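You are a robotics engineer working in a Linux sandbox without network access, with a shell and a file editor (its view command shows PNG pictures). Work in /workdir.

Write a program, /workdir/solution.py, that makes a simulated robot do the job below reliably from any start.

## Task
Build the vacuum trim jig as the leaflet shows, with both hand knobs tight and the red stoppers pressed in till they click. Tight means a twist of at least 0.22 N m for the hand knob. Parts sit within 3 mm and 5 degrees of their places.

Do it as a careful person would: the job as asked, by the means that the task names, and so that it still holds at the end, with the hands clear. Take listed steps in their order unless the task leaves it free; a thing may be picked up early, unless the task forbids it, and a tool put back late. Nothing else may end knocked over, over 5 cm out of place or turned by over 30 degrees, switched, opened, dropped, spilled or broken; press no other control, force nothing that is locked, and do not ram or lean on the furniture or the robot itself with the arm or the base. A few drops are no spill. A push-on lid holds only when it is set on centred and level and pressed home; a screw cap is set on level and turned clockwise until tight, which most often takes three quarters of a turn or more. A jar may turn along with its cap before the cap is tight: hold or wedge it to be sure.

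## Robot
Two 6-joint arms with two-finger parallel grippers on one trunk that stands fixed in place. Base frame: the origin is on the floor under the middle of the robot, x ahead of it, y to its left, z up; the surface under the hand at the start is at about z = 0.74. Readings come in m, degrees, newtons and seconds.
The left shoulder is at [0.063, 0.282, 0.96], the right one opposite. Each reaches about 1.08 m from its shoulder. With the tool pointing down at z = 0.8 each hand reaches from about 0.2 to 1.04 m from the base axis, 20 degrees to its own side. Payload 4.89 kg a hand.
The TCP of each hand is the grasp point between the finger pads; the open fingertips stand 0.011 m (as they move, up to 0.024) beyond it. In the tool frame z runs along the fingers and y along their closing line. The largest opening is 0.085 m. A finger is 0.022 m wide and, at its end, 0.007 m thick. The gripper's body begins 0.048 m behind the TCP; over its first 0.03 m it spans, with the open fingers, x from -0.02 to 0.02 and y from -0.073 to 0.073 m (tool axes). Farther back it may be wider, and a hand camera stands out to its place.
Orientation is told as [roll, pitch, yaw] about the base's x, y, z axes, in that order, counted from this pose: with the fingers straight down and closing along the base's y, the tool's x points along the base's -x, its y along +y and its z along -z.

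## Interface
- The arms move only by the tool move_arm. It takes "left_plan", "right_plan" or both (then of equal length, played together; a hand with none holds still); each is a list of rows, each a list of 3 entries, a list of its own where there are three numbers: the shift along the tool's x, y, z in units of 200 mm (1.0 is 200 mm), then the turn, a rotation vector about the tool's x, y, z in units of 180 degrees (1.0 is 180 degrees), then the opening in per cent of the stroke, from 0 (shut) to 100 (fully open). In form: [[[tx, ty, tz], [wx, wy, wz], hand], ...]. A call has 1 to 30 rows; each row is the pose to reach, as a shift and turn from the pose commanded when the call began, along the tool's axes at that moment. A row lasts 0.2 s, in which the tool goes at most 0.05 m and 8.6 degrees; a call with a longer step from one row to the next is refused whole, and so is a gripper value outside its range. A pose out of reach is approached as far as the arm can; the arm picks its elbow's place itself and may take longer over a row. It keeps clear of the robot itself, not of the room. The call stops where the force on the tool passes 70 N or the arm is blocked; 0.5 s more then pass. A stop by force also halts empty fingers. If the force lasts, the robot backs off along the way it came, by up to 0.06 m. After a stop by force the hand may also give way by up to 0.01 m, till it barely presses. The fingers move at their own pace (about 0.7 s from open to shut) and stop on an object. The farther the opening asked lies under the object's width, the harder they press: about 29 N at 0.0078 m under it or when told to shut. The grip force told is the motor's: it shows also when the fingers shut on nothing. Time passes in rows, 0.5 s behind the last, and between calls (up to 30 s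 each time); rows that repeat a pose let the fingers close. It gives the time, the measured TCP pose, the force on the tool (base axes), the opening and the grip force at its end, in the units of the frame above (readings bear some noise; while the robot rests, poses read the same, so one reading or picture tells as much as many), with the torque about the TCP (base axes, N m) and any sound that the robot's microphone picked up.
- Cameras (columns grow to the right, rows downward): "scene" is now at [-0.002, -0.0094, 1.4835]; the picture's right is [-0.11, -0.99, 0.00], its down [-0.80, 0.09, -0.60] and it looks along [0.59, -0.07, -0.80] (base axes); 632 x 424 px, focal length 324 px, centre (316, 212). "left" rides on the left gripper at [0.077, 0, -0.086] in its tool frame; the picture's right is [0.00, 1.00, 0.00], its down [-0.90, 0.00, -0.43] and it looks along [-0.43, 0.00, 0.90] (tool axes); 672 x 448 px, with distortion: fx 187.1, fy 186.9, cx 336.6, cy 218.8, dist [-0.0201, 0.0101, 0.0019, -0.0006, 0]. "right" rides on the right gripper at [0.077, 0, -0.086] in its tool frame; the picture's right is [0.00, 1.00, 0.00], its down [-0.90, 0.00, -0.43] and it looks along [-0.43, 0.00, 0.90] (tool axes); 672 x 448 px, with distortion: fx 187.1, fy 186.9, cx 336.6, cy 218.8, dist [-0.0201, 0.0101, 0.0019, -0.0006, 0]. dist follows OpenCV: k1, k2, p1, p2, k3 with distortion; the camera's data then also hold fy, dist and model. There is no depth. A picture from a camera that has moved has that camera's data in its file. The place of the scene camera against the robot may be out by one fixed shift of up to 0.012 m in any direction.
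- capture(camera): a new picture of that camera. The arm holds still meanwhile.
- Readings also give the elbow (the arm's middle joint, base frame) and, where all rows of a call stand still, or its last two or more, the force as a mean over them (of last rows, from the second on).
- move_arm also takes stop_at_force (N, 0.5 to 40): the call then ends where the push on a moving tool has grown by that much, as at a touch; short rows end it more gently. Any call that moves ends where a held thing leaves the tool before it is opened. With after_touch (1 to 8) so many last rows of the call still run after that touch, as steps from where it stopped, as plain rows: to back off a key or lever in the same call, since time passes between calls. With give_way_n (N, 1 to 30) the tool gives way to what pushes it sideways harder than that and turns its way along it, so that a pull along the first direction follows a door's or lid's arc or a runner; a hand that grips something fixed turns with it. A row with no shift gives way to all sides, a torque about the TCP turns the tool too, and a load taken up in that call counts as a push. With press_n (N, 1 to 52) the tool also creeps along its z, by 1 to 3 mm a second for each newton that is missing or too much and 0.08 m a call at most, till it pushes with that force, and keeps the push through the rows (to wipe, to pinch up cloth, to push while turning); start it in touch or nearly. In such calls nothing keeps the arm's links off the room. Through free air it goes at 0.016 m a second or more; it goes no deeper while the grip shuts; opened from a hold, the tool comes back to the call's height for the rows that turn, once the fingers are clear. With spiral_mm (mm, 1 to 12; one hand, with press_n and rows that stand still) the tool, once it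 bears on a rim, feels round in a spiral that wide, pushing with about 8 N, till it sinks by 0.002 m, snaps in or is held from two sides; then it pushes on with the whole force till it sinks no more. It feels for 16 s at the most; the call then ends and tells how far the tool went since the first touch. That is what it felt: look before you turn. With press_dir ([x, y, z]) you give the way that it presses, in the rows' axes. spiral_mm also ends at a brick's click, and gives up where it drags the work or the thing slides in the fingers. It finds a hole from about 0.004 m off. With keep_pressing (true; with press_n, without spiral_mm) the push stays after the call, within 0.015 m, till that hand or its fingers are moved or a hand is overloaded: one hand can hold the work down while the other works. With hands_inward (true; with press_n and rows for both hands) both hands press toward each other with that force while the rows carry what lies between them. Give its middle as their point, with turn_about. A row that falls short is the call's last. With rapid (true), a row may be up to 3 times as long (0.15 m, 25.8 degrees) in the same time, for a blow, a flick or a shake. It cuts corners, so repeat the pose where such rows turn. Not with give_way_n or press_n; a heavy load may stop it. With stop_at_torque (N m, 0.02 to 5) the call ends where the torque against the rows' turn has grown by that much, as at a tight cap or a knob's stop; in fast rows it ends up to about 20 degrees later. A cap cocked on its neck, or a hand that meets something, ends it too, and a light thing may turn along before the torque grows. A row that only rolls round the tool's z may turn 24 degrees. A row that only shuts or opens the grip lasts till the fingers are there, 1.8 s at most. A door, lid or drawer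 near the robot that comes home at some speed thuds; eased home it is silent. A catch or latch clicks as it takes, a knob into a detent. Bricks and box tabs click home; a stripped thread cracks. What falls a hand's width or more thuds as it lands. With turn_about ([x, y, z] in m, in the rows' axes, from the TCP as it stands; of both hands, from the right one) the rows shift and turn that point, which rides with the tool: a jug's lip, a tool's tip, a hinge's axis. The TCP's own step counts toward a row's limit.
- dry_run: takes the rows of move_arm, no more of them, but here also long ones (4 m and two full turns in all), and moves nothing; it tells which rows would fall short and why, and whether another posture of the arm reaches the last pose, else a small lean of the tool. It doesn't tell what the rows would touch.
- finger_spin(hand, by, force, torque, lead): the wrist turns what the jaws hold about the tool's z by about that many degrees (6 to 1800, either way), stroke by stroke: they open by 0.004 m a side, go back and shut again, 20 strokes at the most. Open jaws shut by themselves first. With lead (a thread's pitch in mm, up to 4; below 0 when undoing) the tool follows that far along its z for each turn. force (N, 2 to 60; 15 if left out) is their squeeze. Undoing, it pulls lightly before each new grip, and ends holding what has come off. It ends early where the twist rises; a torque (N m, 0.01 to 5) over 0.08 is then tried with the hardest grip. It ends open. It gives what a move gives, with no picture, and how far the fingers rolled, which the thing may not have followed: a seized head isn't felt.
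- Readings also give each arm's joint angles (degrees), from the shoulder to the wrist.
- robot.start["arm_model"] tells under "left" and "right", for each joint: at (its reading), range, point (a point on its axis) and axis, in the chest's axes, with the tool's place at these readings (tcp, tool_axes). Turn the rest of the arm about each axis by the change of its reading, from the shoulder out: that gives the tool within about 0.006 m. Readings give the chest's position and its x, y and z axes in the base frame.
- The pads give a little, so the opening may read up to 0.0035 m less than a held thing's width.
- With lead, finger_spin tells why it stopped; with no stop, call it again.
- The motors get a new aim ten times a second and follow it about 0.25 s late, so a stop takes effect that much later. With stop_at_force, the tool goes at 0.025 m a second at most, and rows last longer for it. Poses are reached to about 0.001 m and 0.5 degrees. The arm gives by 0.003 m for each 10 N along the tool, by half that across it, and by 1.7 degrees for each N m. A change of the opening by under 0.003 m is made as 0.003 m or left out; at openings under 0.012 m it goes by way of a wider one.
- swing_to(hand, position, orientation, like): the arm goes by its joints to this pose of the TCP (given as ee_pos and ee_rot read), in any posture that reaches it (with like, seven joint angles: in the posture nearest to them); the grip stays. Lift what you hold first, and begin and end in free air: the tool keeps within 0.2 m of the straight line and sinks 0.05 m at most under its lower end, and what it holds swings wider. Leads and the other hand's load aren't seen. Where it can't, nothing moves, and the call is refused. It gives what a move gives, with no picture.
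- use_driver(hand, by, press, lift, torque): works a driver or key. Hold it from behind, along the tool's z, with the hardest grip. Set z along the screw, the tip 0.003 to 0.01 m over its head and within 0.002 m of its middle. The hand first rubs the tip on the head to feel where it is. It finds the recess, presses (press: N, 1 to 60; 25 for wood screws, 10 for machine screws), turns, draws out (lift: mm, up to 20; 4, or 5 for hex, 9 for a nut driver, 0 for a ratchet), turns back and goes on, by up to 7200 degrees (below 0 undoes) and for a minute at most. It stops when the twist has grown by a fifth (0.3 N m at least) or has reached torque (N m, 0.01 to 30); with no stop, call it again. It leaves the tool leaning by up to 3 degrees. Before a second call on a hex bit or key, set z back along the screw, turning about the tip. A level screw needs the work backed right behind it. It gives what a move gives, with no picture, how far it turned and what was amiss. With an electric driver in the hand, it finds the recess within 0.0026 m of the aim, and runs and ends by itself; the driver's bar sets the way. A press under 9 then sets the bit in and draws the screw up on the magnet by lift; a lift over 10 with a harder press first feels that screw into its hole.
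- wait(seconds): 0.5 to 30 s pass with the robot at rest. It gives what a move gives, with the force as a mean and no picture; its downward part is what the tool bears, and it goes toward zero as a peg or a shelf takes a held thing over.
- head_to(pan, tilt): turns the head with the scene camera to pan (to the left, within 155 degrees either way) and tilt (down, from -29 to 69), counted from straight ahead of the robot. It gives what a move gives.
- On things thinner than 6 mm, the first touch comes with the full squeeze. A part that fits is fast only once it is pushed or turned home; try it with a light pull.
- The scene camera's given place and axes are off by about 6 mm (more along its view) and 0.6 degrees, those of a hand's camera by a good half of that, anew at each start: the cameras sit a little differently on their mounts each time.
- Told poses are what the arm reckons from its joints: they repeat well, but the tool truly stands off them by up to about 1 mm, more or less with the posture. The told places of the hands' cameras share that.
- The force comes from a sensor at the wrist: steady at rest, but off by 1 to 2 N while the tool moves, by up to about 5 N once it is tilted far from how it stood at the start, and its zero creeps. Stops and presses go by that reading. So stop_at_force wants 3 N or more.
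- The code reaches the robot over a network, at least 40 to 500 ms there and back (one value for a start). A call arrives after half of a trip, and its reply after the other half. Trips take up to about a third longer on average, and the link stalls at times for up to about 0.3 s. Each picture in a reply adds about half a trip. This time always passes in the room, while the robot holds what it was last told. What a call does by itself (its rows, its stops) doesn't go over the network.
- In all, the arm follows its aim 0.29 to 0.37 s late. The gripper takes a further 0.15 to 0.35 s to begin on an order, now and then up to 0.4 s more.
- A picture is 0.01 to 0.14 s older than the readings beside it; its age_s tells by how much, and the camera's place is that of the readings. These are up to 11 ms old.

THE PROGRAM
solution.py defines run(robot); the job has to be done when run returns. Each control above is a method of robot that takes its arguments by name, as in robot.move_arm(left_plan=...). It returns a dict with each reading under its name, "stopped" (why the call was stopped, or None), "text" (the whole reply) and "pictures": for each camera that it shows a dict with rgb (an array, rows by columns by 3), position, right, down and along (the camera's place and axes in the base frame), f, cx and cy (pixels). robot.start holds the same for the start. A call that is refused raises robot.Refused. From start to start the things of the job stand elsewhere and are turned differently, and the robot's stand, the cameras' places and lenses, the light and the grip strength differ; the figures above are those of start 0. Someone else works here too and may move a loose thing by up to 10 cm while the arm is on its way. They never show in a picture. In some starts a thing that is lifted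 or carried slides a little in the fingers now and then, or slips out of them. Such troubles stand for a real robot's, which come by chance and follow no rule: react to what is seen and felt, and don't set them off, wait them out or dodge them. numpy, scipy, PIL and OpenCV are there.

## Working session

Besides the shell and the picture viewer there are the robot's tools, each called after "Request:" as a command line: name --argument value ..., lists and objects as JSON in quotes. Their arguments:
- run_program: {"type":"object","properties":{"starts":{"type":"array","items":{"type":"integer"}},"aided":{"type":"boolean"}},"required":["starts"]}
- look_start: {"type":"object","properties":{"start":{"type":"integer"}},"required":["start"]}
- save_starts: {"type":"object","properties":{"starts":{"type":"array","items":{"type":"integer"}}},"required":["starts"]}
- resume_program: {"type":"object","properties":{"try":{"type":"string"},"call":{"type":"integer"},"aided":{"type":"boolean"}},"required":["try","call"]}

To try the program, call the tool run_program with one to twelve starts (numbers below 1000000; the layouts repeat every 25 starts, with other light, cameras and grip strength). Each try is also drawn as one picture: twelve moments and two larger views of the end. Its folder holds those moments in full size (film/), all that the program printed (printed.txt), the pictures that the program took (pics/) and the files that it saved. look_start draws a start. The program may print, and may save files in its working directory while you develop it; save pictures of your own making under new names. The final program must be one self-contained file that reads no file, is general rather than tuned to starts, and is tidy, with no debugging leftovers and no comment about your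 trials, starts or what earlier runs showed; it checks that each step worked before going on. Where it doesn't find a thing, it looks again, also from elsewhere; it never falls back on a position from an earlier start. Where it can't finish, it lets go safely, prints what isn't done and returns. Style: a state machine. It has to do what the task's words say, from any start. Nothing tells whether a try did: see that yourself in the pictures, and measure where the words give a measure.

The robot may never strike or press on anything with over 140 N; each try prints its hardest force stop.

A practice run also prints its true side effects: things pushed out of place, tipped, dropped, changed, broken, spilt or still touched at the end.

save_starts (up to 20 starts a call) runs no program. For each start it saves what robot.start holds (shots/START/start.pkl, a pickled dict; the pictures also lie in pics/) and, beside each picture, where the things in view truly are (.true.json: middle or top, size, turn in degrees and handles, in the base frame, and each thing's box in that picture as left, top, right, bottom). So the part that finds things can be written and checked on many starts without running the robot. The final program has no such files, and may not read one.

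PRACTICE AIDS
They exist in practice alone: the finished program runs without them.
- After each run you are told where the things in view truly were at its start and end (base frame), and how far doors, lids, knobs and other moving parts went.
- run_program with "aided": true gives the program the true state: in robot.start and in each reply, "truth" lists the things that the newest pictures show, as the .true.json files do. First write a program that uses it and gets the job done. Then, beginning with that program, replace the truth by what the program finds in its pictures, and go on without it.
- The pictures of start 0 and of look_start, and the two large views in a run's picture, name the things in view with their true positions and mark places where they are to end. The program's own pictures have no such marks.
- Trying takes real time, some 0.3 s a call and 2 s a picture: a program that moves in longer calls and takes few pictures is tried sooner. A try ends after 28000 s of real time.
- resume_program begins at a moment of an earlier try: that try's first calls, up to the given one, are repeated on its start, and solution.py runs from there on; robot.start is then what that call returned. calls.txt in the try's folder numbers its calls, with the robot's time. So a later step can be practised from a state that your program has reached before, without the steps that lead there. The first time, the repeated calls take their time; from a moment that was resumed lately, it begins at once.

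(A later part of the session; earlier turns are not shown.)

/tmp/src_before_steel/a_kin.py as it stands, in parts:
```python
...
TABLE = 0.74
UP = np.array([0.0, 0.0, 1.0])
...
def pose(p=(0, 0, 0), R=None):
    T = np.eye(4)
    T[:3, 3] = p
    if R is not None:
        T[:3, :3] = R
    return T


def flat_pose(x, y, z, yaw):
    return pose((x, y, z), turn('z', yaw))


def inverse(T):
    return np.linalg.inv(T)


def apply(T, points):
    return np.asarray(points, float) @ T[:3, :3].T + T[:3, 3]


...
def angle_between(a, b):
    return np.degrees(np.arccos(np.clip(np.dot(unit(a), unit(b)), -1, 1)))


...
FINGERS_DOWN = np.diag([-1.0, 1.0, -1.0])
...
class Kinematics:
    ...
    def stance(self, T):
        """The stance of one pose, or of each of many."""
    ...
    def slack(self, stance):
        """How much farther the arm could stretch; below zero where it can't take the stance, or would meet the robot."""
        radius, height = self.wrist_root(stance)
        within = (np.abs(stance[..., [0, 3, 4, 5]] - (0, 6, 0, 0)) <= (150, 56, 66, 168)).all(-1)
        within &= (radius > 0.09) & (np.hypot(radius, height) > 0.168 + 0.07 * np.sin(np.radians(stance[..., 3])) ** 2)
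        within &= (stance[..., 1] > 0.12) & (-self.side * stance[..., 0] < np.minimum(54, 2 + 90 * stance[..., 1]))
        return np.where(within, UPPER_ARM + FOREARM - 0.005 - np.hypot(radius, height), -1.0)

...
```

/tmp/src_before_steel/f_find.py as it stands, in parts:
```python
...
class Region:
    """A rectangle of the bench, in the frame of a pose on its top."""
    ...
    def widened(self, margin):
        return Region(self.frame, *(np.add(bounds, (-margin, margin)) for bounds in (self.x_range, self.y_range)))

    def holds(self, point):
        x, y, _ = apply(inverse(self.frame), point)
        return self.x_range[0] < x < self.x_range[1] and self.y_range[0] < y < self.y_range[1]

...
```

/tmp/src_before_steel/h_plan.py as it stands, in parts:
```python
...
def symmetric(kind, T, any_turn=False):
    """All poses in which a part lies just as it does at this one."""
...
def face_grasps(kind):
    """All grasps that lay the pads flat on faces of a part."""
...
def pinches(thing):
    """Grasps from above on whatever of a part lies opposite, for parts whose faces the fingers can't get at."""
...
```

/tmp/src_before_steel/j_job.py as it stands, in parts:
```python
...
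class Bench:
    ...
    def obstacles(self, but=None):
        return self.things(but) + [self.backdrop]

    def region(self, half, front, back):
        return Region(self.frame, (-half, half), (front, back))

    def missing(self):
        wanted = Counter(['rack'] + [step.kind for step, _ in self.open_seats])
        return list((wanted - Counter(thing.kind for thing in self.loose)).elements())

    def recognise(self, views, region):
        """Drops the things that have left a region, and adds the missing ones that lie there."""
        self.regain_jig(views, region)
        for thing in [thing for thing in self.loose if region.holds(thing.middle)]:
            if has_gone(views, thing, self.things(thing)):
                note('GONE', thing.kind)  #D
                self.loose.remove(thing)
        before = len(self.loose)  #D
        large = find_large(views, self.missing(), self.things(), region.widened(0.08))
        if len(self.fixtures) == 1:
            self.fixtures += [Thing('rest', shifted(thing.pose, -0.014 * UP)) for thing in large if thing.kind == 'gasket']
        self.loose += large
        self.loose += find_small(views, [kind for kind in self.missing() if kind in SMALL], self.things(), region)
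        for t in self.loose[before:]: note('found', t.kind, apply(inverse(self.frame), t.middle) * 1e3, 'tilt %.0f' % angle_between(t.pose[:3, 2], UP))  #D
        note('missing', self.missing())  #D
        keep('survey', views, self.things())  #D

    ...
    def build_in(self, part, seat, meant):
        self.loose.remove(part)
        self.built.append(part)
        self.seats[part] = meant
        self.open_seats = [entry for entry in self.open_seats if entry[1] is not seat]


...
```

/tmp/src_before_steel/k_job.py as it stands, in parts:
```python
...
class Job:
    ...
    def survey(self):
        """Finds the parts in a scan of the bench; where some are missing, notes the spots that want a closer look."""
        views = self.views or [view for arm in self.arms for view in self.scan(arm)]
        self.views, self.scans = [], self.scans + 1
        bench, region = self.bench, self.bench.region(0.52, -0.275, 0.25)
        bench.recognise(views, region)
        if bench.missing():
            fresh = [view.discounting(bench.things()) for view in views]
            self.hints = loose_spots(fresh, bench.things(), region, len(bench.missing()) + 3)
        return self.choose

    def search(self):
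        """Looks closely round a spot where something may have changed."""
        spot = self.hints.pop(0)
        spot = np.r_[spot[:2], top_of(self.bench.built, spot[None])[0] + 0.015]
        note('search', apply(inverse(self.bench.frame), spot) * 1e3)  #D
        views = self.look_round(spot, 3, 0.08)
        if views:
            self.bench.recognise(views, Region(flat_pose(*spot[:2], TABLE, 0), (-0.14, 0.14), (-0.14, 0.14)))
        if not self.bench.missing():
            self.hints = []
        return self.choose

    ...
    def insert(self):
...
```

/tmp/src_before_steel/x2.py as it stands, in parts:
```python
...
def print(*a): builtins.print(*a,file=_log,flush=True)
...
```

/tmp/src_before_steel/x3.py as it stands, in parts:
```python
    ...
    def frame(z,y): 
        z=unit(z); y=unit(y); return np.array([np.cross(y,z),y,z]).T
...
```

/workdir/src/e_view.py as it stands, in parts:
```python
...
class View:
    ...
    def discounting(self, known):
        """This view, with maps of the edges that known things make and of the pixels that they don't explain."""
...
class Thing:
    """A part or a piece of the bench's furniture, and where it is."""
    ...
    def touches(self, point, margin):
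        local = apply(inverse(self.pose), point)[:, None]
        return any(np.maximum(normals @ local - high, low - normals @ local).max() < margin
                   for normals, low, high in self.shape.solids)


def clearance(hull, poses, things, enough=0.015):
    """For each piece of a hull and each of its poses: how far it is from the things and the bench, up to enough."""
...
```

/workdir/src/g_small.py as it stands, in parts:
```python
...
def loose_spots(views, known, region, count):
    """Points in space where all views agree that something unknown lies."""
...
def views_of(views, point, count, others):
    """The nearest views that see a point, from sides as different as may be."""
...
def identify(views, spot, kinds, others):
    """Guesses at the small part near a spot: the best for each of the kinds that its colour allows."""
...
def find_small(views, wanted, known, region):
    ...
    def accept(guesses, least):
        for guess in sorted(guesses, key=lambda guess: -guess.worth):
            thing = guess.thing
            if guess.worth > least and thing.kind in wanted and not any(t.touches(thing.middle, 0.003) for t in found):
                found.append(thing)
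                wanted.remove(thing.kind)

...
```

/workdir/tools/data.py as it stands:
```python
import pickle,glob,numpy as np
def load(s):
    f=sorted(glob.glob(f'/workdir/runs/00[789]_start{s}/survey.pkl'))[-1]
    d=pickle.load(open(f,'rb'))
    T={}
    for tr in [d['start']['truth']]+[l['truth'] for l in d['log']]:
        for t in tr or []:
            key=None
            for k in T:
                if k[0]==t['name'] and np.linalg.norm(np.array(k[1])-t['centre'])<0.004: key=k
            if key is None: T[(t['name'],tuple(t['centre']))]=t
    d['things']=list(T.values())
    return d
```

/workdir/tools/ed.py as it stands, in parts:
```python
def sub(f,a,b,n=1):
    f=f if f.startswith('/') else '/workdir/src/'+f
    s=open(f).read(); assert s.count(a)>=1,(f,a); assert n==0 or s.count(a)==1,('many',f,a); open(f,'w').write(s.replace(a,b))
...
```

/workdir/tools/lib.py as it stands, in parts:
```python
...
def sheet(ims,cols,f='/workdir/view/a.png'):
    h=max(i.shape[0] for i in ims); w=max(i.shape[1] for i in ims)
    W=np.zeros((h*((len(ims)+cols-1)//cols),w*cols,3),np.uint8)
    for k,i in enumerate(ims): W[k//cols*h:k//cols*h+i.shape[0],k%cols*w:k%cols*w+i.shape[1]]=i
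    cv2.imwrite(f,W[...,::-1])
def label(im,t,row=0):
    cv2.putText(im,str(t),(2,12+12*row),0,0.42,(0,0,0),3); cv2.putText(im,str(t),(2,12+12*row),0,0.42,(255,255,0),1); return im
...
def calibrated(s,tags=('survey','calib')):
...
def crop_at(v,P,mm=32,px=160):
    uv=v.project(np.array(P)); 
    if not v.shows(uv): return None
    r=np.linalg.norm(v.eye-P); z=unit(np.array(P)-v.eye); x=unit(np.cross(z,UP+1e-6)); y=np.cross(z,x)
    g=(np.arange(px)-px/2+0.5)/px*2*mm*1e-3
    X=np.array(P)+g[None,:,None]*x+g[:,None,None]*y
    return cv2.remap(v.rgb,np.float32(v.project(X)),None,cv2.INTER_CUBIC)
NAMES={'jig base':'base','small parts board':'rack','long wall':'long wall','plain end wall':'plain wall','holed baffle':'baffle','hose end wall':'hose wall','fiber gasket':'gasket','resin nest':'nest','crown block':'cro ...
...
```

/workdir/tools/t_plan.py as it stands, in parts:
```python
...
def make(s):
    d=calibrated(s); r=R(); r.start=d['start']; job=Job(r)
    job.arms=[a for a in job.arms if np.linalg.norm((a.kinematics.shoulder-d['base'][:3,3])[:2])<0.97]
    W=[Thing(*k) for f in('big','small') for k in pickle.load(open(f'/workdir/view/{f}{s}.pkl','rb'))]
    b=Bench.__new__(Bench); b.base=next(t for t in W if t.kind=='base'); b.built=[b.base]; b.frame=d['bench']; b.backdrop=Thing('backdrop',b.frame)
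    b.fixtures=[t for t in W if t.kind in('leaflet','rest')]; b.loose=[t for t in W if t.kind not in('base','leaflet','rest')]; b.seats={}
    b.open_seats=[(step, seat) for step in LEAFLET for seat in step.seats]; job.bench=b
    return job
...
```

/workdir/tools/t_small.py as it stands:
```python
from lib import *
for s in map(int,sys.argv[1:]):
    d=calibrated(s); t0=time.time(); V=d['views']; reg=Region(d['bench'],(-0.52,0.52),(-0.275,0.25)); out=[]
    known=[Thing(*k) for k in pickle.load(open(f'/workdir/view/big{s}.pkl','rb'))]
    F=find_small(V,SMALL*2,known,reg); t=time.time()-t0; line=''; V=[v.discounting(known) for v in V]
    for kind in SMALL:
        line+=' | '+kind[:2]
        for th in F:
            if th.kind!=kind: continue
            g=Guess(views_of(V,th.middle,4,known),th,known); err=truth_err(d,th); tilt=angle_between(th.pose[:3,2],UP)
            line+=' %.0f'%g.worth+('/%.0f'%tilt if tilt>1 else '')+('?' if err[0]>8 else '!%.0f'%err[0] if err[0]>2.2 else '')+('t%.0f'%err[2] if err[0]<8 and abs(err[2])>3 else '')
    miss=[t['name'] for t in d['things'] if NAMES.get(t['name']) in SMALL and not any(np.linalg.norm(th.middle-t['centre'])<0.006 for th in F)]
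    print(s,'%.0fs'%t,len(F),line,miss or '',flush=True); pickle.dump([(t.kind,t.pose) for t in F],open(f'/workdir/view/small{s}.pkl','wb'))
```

```bash
cd /workdir; export OMP_NUM_THREADS=1 OPENBLAS_NUM_THREADS=1; (python tools/t_small.py 0 1 2 3 4 5 6 7 8 9 10 11 12 > /tmp/s1.txt 2>&1 &) ; python tools/t_small.py 13 14 15 16 17 18 19 20 21 22 23 24 > /tmp/s2.txt 2>&1; sleep 20; cat /tmp/s1.txt /tmp/s2.txt
```

```text
0 28s 12  | ba 53/92 49 | bu 135? 87 | st 88? 84? | do 61 62 | ri 174 157 | kn 148/102? 110/102? 
1 25s 12  | ba 74 40 | bu 156 146 | st 83 56 | do 61 49 | ri 164 154 | kn 147/102 141/102 
2 27s 12  | ba 70 50 | bu 119 119 | st 96 55? | do 62 59 | ri 132 39/90 | kn 87/102? 103/102 
3 38s 12  | ba 59 51 | bu 157 128 | st 116/180 73 | do 66 47 | ri 138 58t-180 | kn 158/87 128/102 
4 22s 12  | ba 74 44 | bu 168 132 | st 87 70? | do 37 51 | ri 155 154 | kn 93/102 135/102 
5 29s 12  | ba 37 28/48t3 | bu 122 103 | st 89? 99 | do 59 56 | ri 129 150 | kn 116/102? 128/102 
6 28s 12  | ba 41 33 | bu 122 103 | st 73? 88 | do 60 43 | ri 148 122 | kn 97/102 86/102 
7 28s 12  | ba 48 45 | bu 128 122 | st 64 45? | do 59 48 | ri 155 114 | kn 112/102 103/57 
8 30s 12  | ba 46 30 | bu 118 97 | st 89? 85? | do 60 54 | ri 116 106 | kn 97/102? 114/57 
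9 21s 12  | ba 47 60 | bu 160 126 | st 78/71? 77? | do 70 40 | ri 177 149 | kn 134/102 101/100? 
10 35s 12  | ba 36/33 16/37t-6 | bu 151 153 | st 95? 80? | do 57 63 | ri 147 149 | kn 168/180? 134/99t-3 
11 21s 12  | ba 69 44 | bu 155 140 | st 95? 91? | do 61 47 | ri 151 148 | kn 126/102? 139/102? 
13 25s 12  | ba 42 39t-4 | bu 116 129 | st 83? 85? | do 68 45 | ri 187 126 | kn 109/180? 99/55? 
14 27s 12  | ba 69 44t-5 | bu 111? 101 | st 97? 82? | do 57 38/87!4t-3 | ri 151 159 | kn 165/88? 120/81? 
15 24s 12  | ba 62 58 | bu 147 138 | st 94? 84 | do 48 51 | ri 148 145 | kn 135/180 125/102 
16 32s 11  | ba 33 | bu 124 132 | st 81? 53/72? | do 55 64 | ri 143 147 | kn 102/180? 120/89? ['tooling ball']
17 25s 12  | ba 40 35 | bu 85 92 | st 76? 44? | do 64 51 | ri 149 150 | kn 98/102? 85/102? 
18 25s 12  | ba 53 53 | bu 125 61/77 | st 87 80? | do 62 47 | ri 129 140 | kn 130/102 127/89 
19 25s 12  | ba 63 34 | bu 150 124 | st 101? 85? | do 65 52 | ri 110 148 | kn 115/91? 125/102 
20 30s 12  | ba 53 57 | bu 153 119 | st 68? 54? | do 53 51 | ri 161 163 | kn 123/102? 127? 
21 26s 12  | ba 58/3 39 | bu 114 59 | st 77/3 81 | do 63 36 | ri 128 165 | kn 97/180 108/89 
22 25s 12  | ba 42 31/49t4 | bu 112 55/77 | st 72? 55? | do 68 59 | ri 120 119/2 | kn 81/180 83/102? 
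23 27s 12  | ba 71 59 | bu 159 138 | st 95? 52? | do 64 64 | ri 144 153 | kn 112/96t-6 137/71 
24 29s 12  | ba 51 48 | bu 131 67/77 | st 74? 45? | do 59 51 | ri 126 182 | kn 130/102 82/92? 
```

```bash
cd /workdir; export OMP_NUM_THREADS=1 OPENBLAS_NUM_THREADS=1; tail -1 /tmp/s1.txt; cat > /tmp/v.py <<'E'
import sys; sys.path.insert(0,'/workdir/tools')
from lib import *
ims=[]
for s,name in ((16,'tooling ball'),(10,'tooling ball'),(12,'port stopper'),(14,'dowel pin')):
    d=calibrated(s); V=d['views']; known=[Thing(*k) for f in ('big','small') for k in pickle.load(open(f'/workdir/view/{f}{s}.pkl','rb'))]
    for t in d['things']:
        if t['name']==name and t['tilt']>5:
            P=np.array(t['centre']); print(s,t['tilt'],apply(inverse(d['bench']),P)*1e3)
            oth=[k for k in known if not(k.kind==NAMES[name] and np.linalg.norm(k.middle-P)<0.01)]
            vs=views_of(V,P,3,oth)
            for v in vs: ims.append(label(crop_at(v,P,45,190),s))
            if s==16:
                G=identify([v.discounting(oth) for v in views_of(V,P,6,oth)],P,['ball','dowel'],oth); print([(g.thing.kind,g.worth,g.rating.evidence,angle_between(g.thing.pose[:3,2],UP)) for g in G])
                fresh=[v.discounting(oth) for v in V]; sp=loose_spots(fresh,oth,Region(d['bench'],(-0.52,0.52),(-0.275,0.25)),8); print([round(1e3*np.linalg.norm(x-P)) for x in sp])
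sheet(ims,6)
E
python /tmp/v.py
```

```text
11 21s 12  | ba 69 44 | bu 155 140 | st 95? 91? | do 61 47 | ri 151 148 | kn 126/102? 139/102? 
16 45 [ 105.15 -110.61   16.  ]
[('ball', np.float64(16.331854940105092), np.float64(24.331854940105092), np.float64(50.79016024221707)), ('dowel', np.float64(4.304227401491929), np.float64(12.304227401491929), np.float64(27.487481521344364))]
[6, 441, 367, 203, 166, 345, 212, 361]
10 34 [ 129.11 -105.85   18.  ]
10 43 [-140.89 -109.87   17.  ]
12 69 [ 142.9  -112.06    8.  ]
14 90 [ 112.83 -240.24    5.  ]
```

View /workdir/view/a.png

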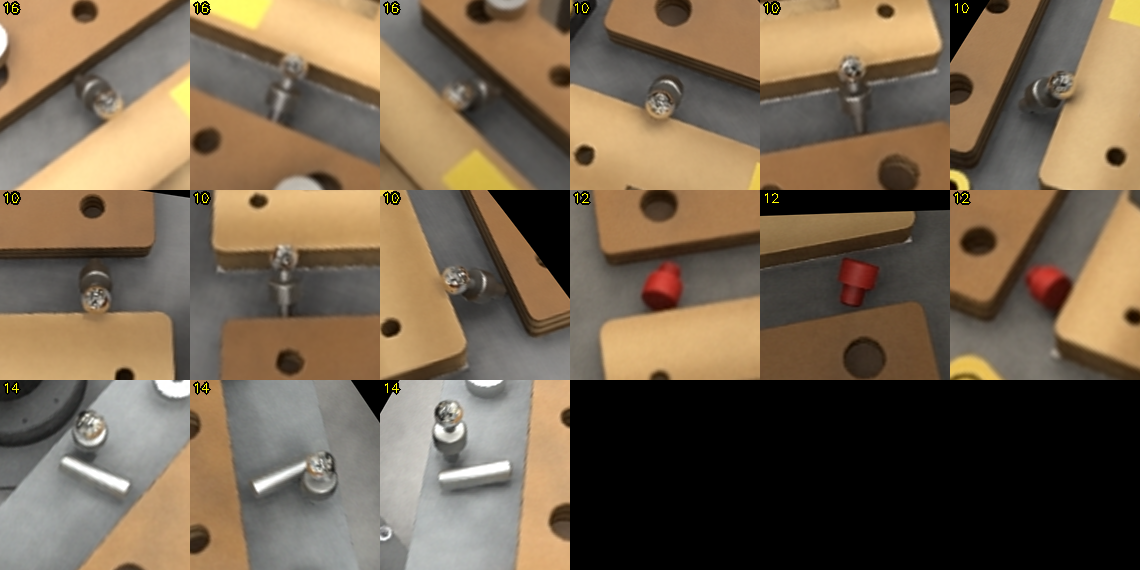

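```bash
cd /workdir; grep -h -B7 'left the tool' runs/0{2,3}*/log.txt | grep -E 'gripped|route|play|== carry' | sed 's/  */ /g' | cut -c1-170 | head -60; grep -l 'left the tool' runs/*/log.txt
```

```text
 236.9 play l 13 {'rapid': True} off [ 0.58 -0.35 0.59] F [ 0.3 0.1 -0.3] w 38.5 
 240.4 play l 11 {'stop_at_force': 6} off [ 0.97 -0.41 0.59] F [-0.5 0. 0.2] w 38.5 
 241.9 play l 1 {} off [ 0.77 -0.41 0.59] F [-0.1 -0.1 0.1] w 22.3 
 241.9 gripped 22.3 for 24.0 29.9
 241.9 == carry call 125 real 588 cpu 64 mem 605 bushing
 241.9 route 0.850 room 7.0 [ 1.57 0.61 0.82 0. -0. -1.46]
 244.6 play l 15 {'rapid': True} off [-163.84 -77.79 33.06] F [ 0. -0.2 -0.1] w 0.0 stopped in row 9 (left hand): the held thing left the tool 
 573.6 play r 13 {'rapid': True} off [-0.79 -0.58 -0.47] F [-1. -0.4 -0.1] w 56.2 
 576.8 play r 9 {'stop_at_force': 6} off [ 0.54 -0.27 -0.37] F [-0.1 -0.3 -0.1] w 56.2 
 579.3 play r 1 {} off [ 0.24 -0.17 0.33] F [-0.2 -0.2 0.7] w 42.1 
 579.3 gripped 42.1 for 42.0 29.8
 579.3 == carry call 289 real 1443 cpu 92 mem 605 nest
 579.3 route 0.905 room 7.0 [36.62 0.78 0.9 0. -0. 53.44]
 581.3 play r 27 {'rapid': True} off [ -59.87 -457. 4. ] F [ 0. -0.3 0.3] w 11.2 stopped in row 7 (right hand): the held thing left the tool 
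1346.3 route 0.890 room 7.0 [ -2.06 0.63 0.89 0. -0. 113.3 ]
1349.3 play l 3 {'rapid': True} off [ 0.38 0.04 -0.8 ] F [-0.3 0.3 -0.5] w 18.7 
1349.3 route 0.890 room 7.0 [ -2.61 0.46 0.89 0. -0. 108.02]
1351.7 play l 4 {'rapid': True} off [ 1.34 -0.53 -0.6 ] F [ 7.3 -0.3 -2.6] w 20.2 
1351.7 route 0.890 room 7.0 [-3.61 0.31 0.89 0. -0. 99.08]
1354.4 play l 3 {'rapid': True} off [ 0.35 -0.48 2.2 ] F [ 9.7 -0.8 1.9] w 22.3 heard: thud, thud, thud
1354.4 route 0.892 room 7.0 [-23.44 0.4 0.89 0. -0. 105.21]
1356.6 play l 3 {'rapid': True} off [-2.26 7.72 -1.7 ] F [-0.2 0.5 -0.6] w 19.1 stopped in row 3 (left hand): the held thing left the tool 
runs/019_start20/log.txt
runs/036_start111/log.txt
```

```bash
cd /workdir; grep -l 'left the tool\|left the fingers' runs/*/log.txt runs/*/calls.txt; grep -h -B3 'left the tool' runs/*_start20/log.txt | grep -E 'gripped|route|play|== carry|left the' | sed 's/  */ /g' | cut -c1-170 | head -20; ls runs | tr '\n' ' '; python - <<'E'
import pickle,glob
s=pickle.load(open('/workdir/shots/0/start.pkl','rb')) if glob.glob('/workdir/shots/0/start.pkl') else None
print(s.keys() if s else None)
E
```

```text
runs/019_start20/log.txt
runs/036_start111/log.txt
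 509.3 route 0.895 room 7.0 [-18.09 0.45 0.89 -0.45 0.47 -71.56]
 511.8 play l 16 {'rapid': True} off [ 13.99 317.93 8.5 ] F [ 0.2 0.2 -0.2] w 0.0 stopped in row 6 (left hand): the held thing left the tool; the commanded pose is now th
002_start1 004_start10 005_start10 006_start3 007_start0 007_start16 008_start1 008_start10 008_start11 008_start12 008_start2 008_start3 008_start4 008_start5 008_start6 008_start7 008_start8 008_start9 009_start13 009_start14 009_start15 009_start17 009_start18 009_start19 009_start20 009_start21 009_start22 009_start23 009_start24 010_start10 011_start20 012_start11 012_start20 013_start20 014_start20 015_start20 016_start20 017_start20 018_start20 019_start20 020_start20 021_start20 022_start20 023_start20 024_start20 025_start20 026_start20 027_start20 028_start20 029_start20 030_start20 031_start20 032_start20 033_start20 034_start20 035_start20 036_start106 036_start109 036_start111 036_start115 dict_keys(['stopped', 'text', 'clock', 'left_ee_pos', 'left_ee_rot', 'left_ft_force', 'left_torque', 'left_width', 'left_grip_force', 'left_joint angles', 'left_elbow', 'right_ee_pos', 'right_ee_rot', 'right_ft_force', 'right_torque', 'right_width', 'right_grip_force', 'right_joint angles', 'right_elbow', 'chest position', 'chest axes', 'head pan, tilt', 'pictures', 'arm_model'])
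```

```bash
cd /workdir; export OMP_NUM_THREADS=1 OPENBLAS_NUM_THREADS=1; cat > /tmp/p.py <<'E'
import sys; sys.path.insert(0,'/workdir/tools')
from ed import *
sub('j_job.py',"""    def missing(self):""",'''    def round_about(self, point, half):
        """The part of the bench's working area that lies round a point."""
        x, y, _ = apply(inverse(self.frame), point)
        return Region(self.frame, np.clip((x - half, x + half), -0.54, 0.54), np.clip((y - half, y + half), -0.285, 0.235))

    def missing(self):''')
sub('k_job.py',"self.bench.recognise(views, Region(flat_pose(*spot[:2], TABLE, 0), (-0.14, 0.14), (-0.14, 0.14)))","self.bench.recognise(views, self.bench.round_about(spot, 0.14))")
sub('k_job.py',"""        bench, region = self.bench, self.bench.region(0.52, -0.275, 0.25)
""","""        bench, region = self.bench, self.bench.round_about(self.bench.base.middle, 1)
""")
sub('k_job.py',"len(bench.missing()) + 3)","len(bench.missing()) + 3 * self.scans)")
sub('j_job.py',"region.widened(0.08))","region.widened(0.07))")
sub('g_small.py',"            if guess.worth > least and thing.kind in wanted and not any(t.touches(thing.middle, 0.003) for t in found):",
"""            if (guess.worth > least and thing.kind in wanted and region.widened(0.012).holds(thing.middle)
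                    and not any(t.touches(thing.middle, 0.003) for t in found)):""")
E
python /tmp/p.py; cat tools/t_bad.py; python tools/t_bad.py 3:gasket 3:knob 16:knob 14:dowel 12:stopper 0:"hose wall"
```

```text
from t_plan import *
def top(job,mark,S=1.1):
    im=np.full((int(620*S),int(1150*S),3),235,np.uint8); Fi=inverse(job.bench.frame)
    px=lambda P:np.int32(np.c_[(apply(Fi,P)[:,0]*1e3+575)*S,(300-apply(Fi,P)[:,1]*1e3)*S])
    for t in sorted(job.bench.things(),key=lambda t:t.corners[:,2].max()):
        for pc in t.shape.pieces:
            h=cv2.convexHull(px(apply(t.pose,pc))); cv2.polylines(im,[h],True,(255,0,0) if t is mark else (0,0,0),1)
        cv2.putText(im,t.kind,tuple(px(t.middle[None])[0].tolist()),0,0.35,(0,0,200),1)
    for a in job.arms:
        for r in (0.8,0.85):
            c=px(a.kinematics.shoulder[None])[0]; cv2.circle(im,tuple(c.tolist()),int(r*1e3*S),(0,160,0),1)
    return im
if __name__=='__main__':
  ims=[]
  for arg in sys.argv[1:]:
    s,kind=arg.split(':'); s=int(s); job=make(s); b=job.bench
    while b.open_seats[0][0].kind!=kind:
        step,seat=b.open_seats[0]; mine=[t for t in b.loose if t.kind==step.kind]
        if mine: mine[0].pose=b.base.pose@seat; b.build_in(mine[0],seat,seat)
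        else: b.open_seats.pop(0)
    step=b.open_seats[0][0]; bad=None
    for th in [t for t in b.loose if t.kind==kind]:
        obs=job.obstacles(th); src=Stop(face_grasps(kind),symmetric(kind,th.pose),0,job.arms,obs)
        out=[]
        for st,seat in b.open_seats:
            if st is step:
                P=np.array([T for T in symmetric(kind,shifted(b.base.pose@seat,step.drop*UP),kind=='knob') if T[2,2]>0]); out.append(Stop(face_grasps(kind),P,0,job.arms,obs,kind=='knob').cost.min())
        print(s,kind,apply(inverse(b.frame),th.middle)*1e3,'tilt %.0f'%angle_between(th.pose[:3,2],UP),'src %.1f'%src.cost.min(),'dst',np.array(out),'dist',[round(np.linalg.norm((th.middle-a.kinematics.shoulder)[:2]),3) for a in job.arms])
        if not np.isfinite(src.cost.min()) or bad is None: bad=th
    ims.append(label(top(job,bad,0.62),arg))
  sheet(ims,2)
3 gasket [-422.81  -39.08   16.  ] tilt 0 src 0.9 dst [0.25] dist [np.float64(1.053), np.float64(1.252)]
3 knob [ -25.27 -246.1    29.43] tilt 87 src 0.2 dst [0.48  inf] dist [np.float64(0.693), np.float64(0.822)]
3 knob [  78.48 -259.07   28.55] tilt 102 src 0.1 dst [0.48  inf] dist [np.float64(0.659), np.float64(0.718)]
16 knob [-194.69 -168.48   15.08] tilt 180 src 0.3 dst [ inf 0.48] dist [np.float64(0.843), np.float64(1.01)]
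16 knob [ -36.34 -174.53   29.02] tilt 89 src 0.2 dst [ inf 0.48] dist [np.float64(0.773), np.float64(0.852)]
14 dowel [-235.13 -173.94   17.08] tilt 0 src 0.0 dst [0.02 0.02] dist [np.float64(0.369), np.float64(0.728)]
14 dowel [ 111.59 -240.91    1.49] tilt 87 src inf dst [0.02 0.02] dist [np.float64(0.589), np.float64(0.398)]
12 stopper [ 231.86 -217.28   10.7 ] tilt 0 src 0.0 dst [0.18 0.18] dist [np.float64(0.591), np.float64(0.622)]
12 stopper [ 143.65 -110.59    8.89] tilt 69 src inf dst [0.18 0.18] dist [np.float64(0.707), np.float64(0.718)]
0 hose wall [261.4  251.38  27.5 ] tilt 0 src inf dst [0.54] dist [np.float64(1.06), np.float64(0.755)]
```

View /workdir/view/a.png

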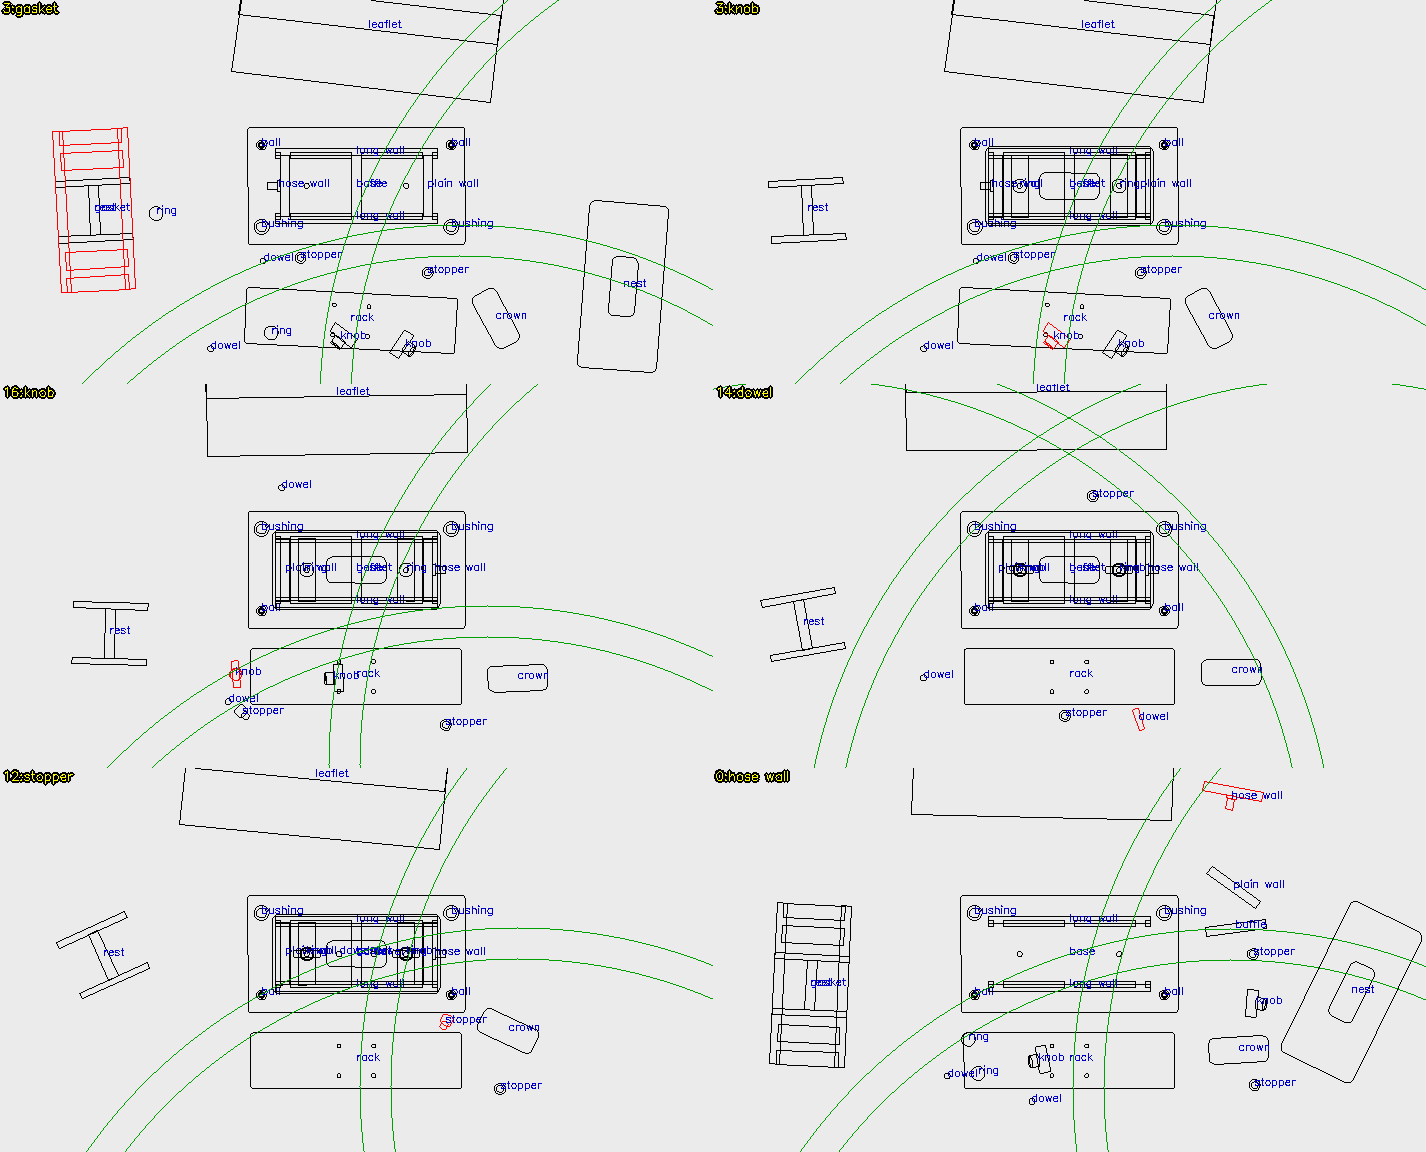

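```bash
cd /workdir; export OMP_NUM_THREADS=1 OPENBLAS_NUM_THREADS=1; cat > /tmp/v.py <<'E'
import sys; sys.path.insert(0,'/workdir/tools')
from t_plan import *
for s in range(25):
    job=make(s); b=job.bench; out=[]
    for a in job.arms:
        tools=np.array([pose(apply(b.base.pose,(x,0,0.106+0.055)),FINGERS_DOWN) for x in (-0.08,0.08)])
        out.append('%s d %s slack %s sh %s'%(a.hand[0],(np.linalg.norm((tools[:,:3,3]-a.kinematics.shoulder)[:,:2],axis=1)*1e3).round(),(a.kinematics.slack(a.kinematics.stance(tools))*1e3).round(),(apply(inverse(b.frame),a.kinematics.shoulder)[:2]*1e3).round()))
    print(s,*out,sep=' | ')
E
python /tmp/v.py; python - <<'E'
import pickle
s=pickle.load(open('/workdir/shots/0/start.pkl','rb')); print({k:v for k,v in s['arm_model']['left'].items() if k in('range','at')})
E
```

```text
0 | l d [877. 828.] slack [24. 72.] sh [ 260. -808.] | r d [959. 804.] slack [-57.  96.] sh [ 855. -215.]
1 | l d [536. 496.] slack [355. 393.] sh [ 131. -493.]
2 | l d [852. 792.] slack [ 49. 108.] sh [ 310. -757.] | r d [998. 840.] slack [-95.  60.] sh [ 904. -163.]
3 | l d [917. 945.] slack [-15. -43.] sh [ 166. -913.] | r d [792. 938.] slack [108. -36.] sh [ 790. -350.]
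4 | l d [518. 493.] slack [372. 396.] sh [  81. -493.]
5 | l d [876. 808.] slack [25. 92.] sh [ 360. -758.] | r d [1047.  889.] slack [-144.   12.] sh [ 954. -164.]
6 | l d [876. 827.] slack [25. 73.] sh [ 260. -807.] | r d [958. 803.] slack [-56.  97.] sh [ 854. -213.]
7 | l d [877. 808.] slack [24. 91.] sh [ 361. -758.] | r d [1048.  890.] slack [-145.   11.] sh [ 955. -164.]
8 | l d [877. 828.] slack [24. 72.] sh [ 261. -808.] | r d [959. 804.] slack [-57.  96.] sh [ 855. -213.]
9 | l d [513. 578.] slack [377. 315.] sh [-220. -493.] | r d [856. 731.] slack [ 45. 167.] sh [ 620. -494.]
10 | l d [482. 564.] slack [406. 328.] sh [-270. -443.] | r d [786. 660.] slack [113. 236.] sh [ 570. -443.]
11 | l d [575. 646.] slack [318. 250.] sh [-270. -542.] | r d [846. 730.] slack [ 55. 168.] sh [ 570. -542.]
12 | l d [877. 828.] slack [24. 72.] sh [ 260. -808.] | r d [958. 803.] slack [-56.  96.] sh [ 854. -214.]
13 | l d [852. 791.] slack [ 49. 108.] sh [ 311. -757.] | r d [998. 841.] slack [-95.  60.] sh [ 905. -163.]
14 | l d [599. 703.] slack [295. 195.] sh [-420. -493.] | r d [702. 599.] slack [195. 295.] sh [ 420. -493.]
15 | l d [853. 792.] slack [ 48. 107.] sh [ 310. -758.] | r d [998. 840.] slack [-95.  60.] sh [ 904. -165.]
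16 | l d [953. 917.] slack [-51. -15.] sh [ 211. -907.] | r d [938. 789.] slack [-37. 110.] sh [ 805. -313.]
17 | l d [852. 792.] slack [ 48. 108.] sh [ 310. -758.] | r d [998. 841.] slack [-96.  60.] sh [ 905. -164.]
18 | l d [852. 791.] slack [ 49. 108.] sh [ 310. -757.] | r d [997. 840.] slack [-95.  61.] sh [ 904. -163.]
19 | l d [615. 704.] slack [280. 193.] sh [-369. -542.] | r d [773. 668.] slack [126. 228.] sh [ 471. -542.]
20 | l d [482. 564.] slack [406. 328.] sh [-270. -443.] | r d [787. 661.] slack [112. 235.] sh [ 570. -443.]
21 | l d [897. 840.] slack [ 4. 60.] sh [ 311. -808.] | r d [1009.  853.] slack [-106.   48.] sh [ 905. -214.]
22 | l d [852. 791.] slack [ 49. 108.] sh [ 310. -757.] | r d [997. 840.] slack [-94.  61.] sh [ 904. -163.]
23 | l d [852. 792.] slack [ 48. 108.] sh [ 311. -757.] | r d [999. 841.] slack [-96.  59.] sh [ 905. -163.]
24 | l d [923. 877.] slack [-22.  24.] sh [ 260. -858.] | r d [971. 819.] slack [-69.  81.] sh [ 855. -265.]
{'at': [-1.18, 25.22, 0.0, 82.06, 107.38, 89.97, -1.18], 'range': [[-170.0, 170.0], [-95.0, 112.0], [0.0, 0.0], [2.0, 164.0], [-66.0, 273.0], [-170.0, 170.0], [-175.0, 175.0]]}
```

```bash
cd /workdir; export OMP_NUM_THREADS=1 OPENBLAS_NUM_THREADS=1; cat > /tmp/v.py <<'E'
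import sys; sys.path.insert(0,'/workdir/tools')
from t_plan import *
s=12; kind='stopper'
job=make(s); b=job.bench
while b.open_seats[0][0].kind!=kind:
    step,seat=b.open_seats[0]; mine=[t for t in b.loose if t.kind==step.kind]
    if mine: mine[0].pose=b.base.pose@seat; b.build_in(mine[0],seat,seat)
    else: b.open_seats.pop(0)
th=[t for t in b.loose if t.kind==kind][1]; obs=job.obstacles(th)
print(apply(inverse(b.frame),th.middle)*1e3, b.frame[:3,:3].T@th.pose[:3,2])
G=pinches(th); print([(g.width,len(g.tools)) for g in G])
for g in G+face_grasps(kind):
    tools=np.concatenate([T@g.tools for T in ([th.pose] if g in G else symmetric(kind,th.pose))])
    tools=tools[tools[:,2,2]<-0.44]
    for a in job.arms[:1]:
        rooms=np.array([(clearance(g.hull,tools,[o])-g.wanted).min(0) for o in obs]); best=rooms.min(0).argsort()[::-1][:3]
        for k in best: print(g.width,'room %.1f'%(rooms[:,k].min()*1e3),obs[rooms[:,k].argmin()].kind,(b.frame[:3,:3].T@tools[k][:3,1]),(b.frame[:3,:3].T@tools[k][:3,2]),(clearance(g.hull,tools[k:k+1],obs)-g.wanted)[:,0].argmin())
E
python /tmp/v.py
```

```text
[ 143.65 -110.59    8.89] [0.43 0.83 0.36]
[(np.float64(0.024), 184), (np.float64(0.027), 66), (np.float64(0.018000000000000002), 122), (np.float64(0.021), 262)]
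0.024 room -1.1 base [-0.97 -0.26 -0.  ] [ 0.  0. -1.] 0
0.024 room -1.1 base [-0.97 -0.26 -0.  ] [ 0.  0. -1.] 0
0.024 room -1.1 base [0.97 0.26 0.  ] [ 0.  0. -1.] 1
0.027 room -14.5 base [0.26 0.97 0.  ] [ 0.  0. -1.] 3
0.027 room -14.5 base [0.26 0.97 0.  ] [ 0.  0. -1.] 3
0.027 room -14.5 base [-0.26 -0.97 -0.  ] [ 0.  0. -1.] 2
0.018000000000000002 room -6.0 rack [-0.87  0.5   0.  ] [ 0.13  0.22 -0.97] 0
0.018000000000000002 room -6.0 rack [ 0.87 -0.5  -0.  ] [ 0.13  0.22 -0.97] 1
0.018000000000000002 room -6.0 rack [-0.87  0.5   0.  ] [ 0.13  0.22 -0.97] 0
0.021 room -0.1 base [ 0.97 -0.26  0.  ] [ 0.  0. -1.] 0
0.021 room -0.1 base [ 0.97 -0.26  0.  ] [ 0.  0. -1.] 0
0.021 room -0.1 base [-0.97  0.26 -0.  ] [ 0.  0. -1.] 1
0.018000000000000002 room -0.6 base [-0.85  0.24  0.47] [-0.48  0.02 -0.88] 0
0.018000000000000002 room -0.6 base [ 0.85 -0.24 -0.47] [-0.48  0.02 -0.88] 1
0.018000000000000002 room -1.3 rack [ 0.85 -0.24 -0.47] [-0.48  0.02 -0.88] 1
```

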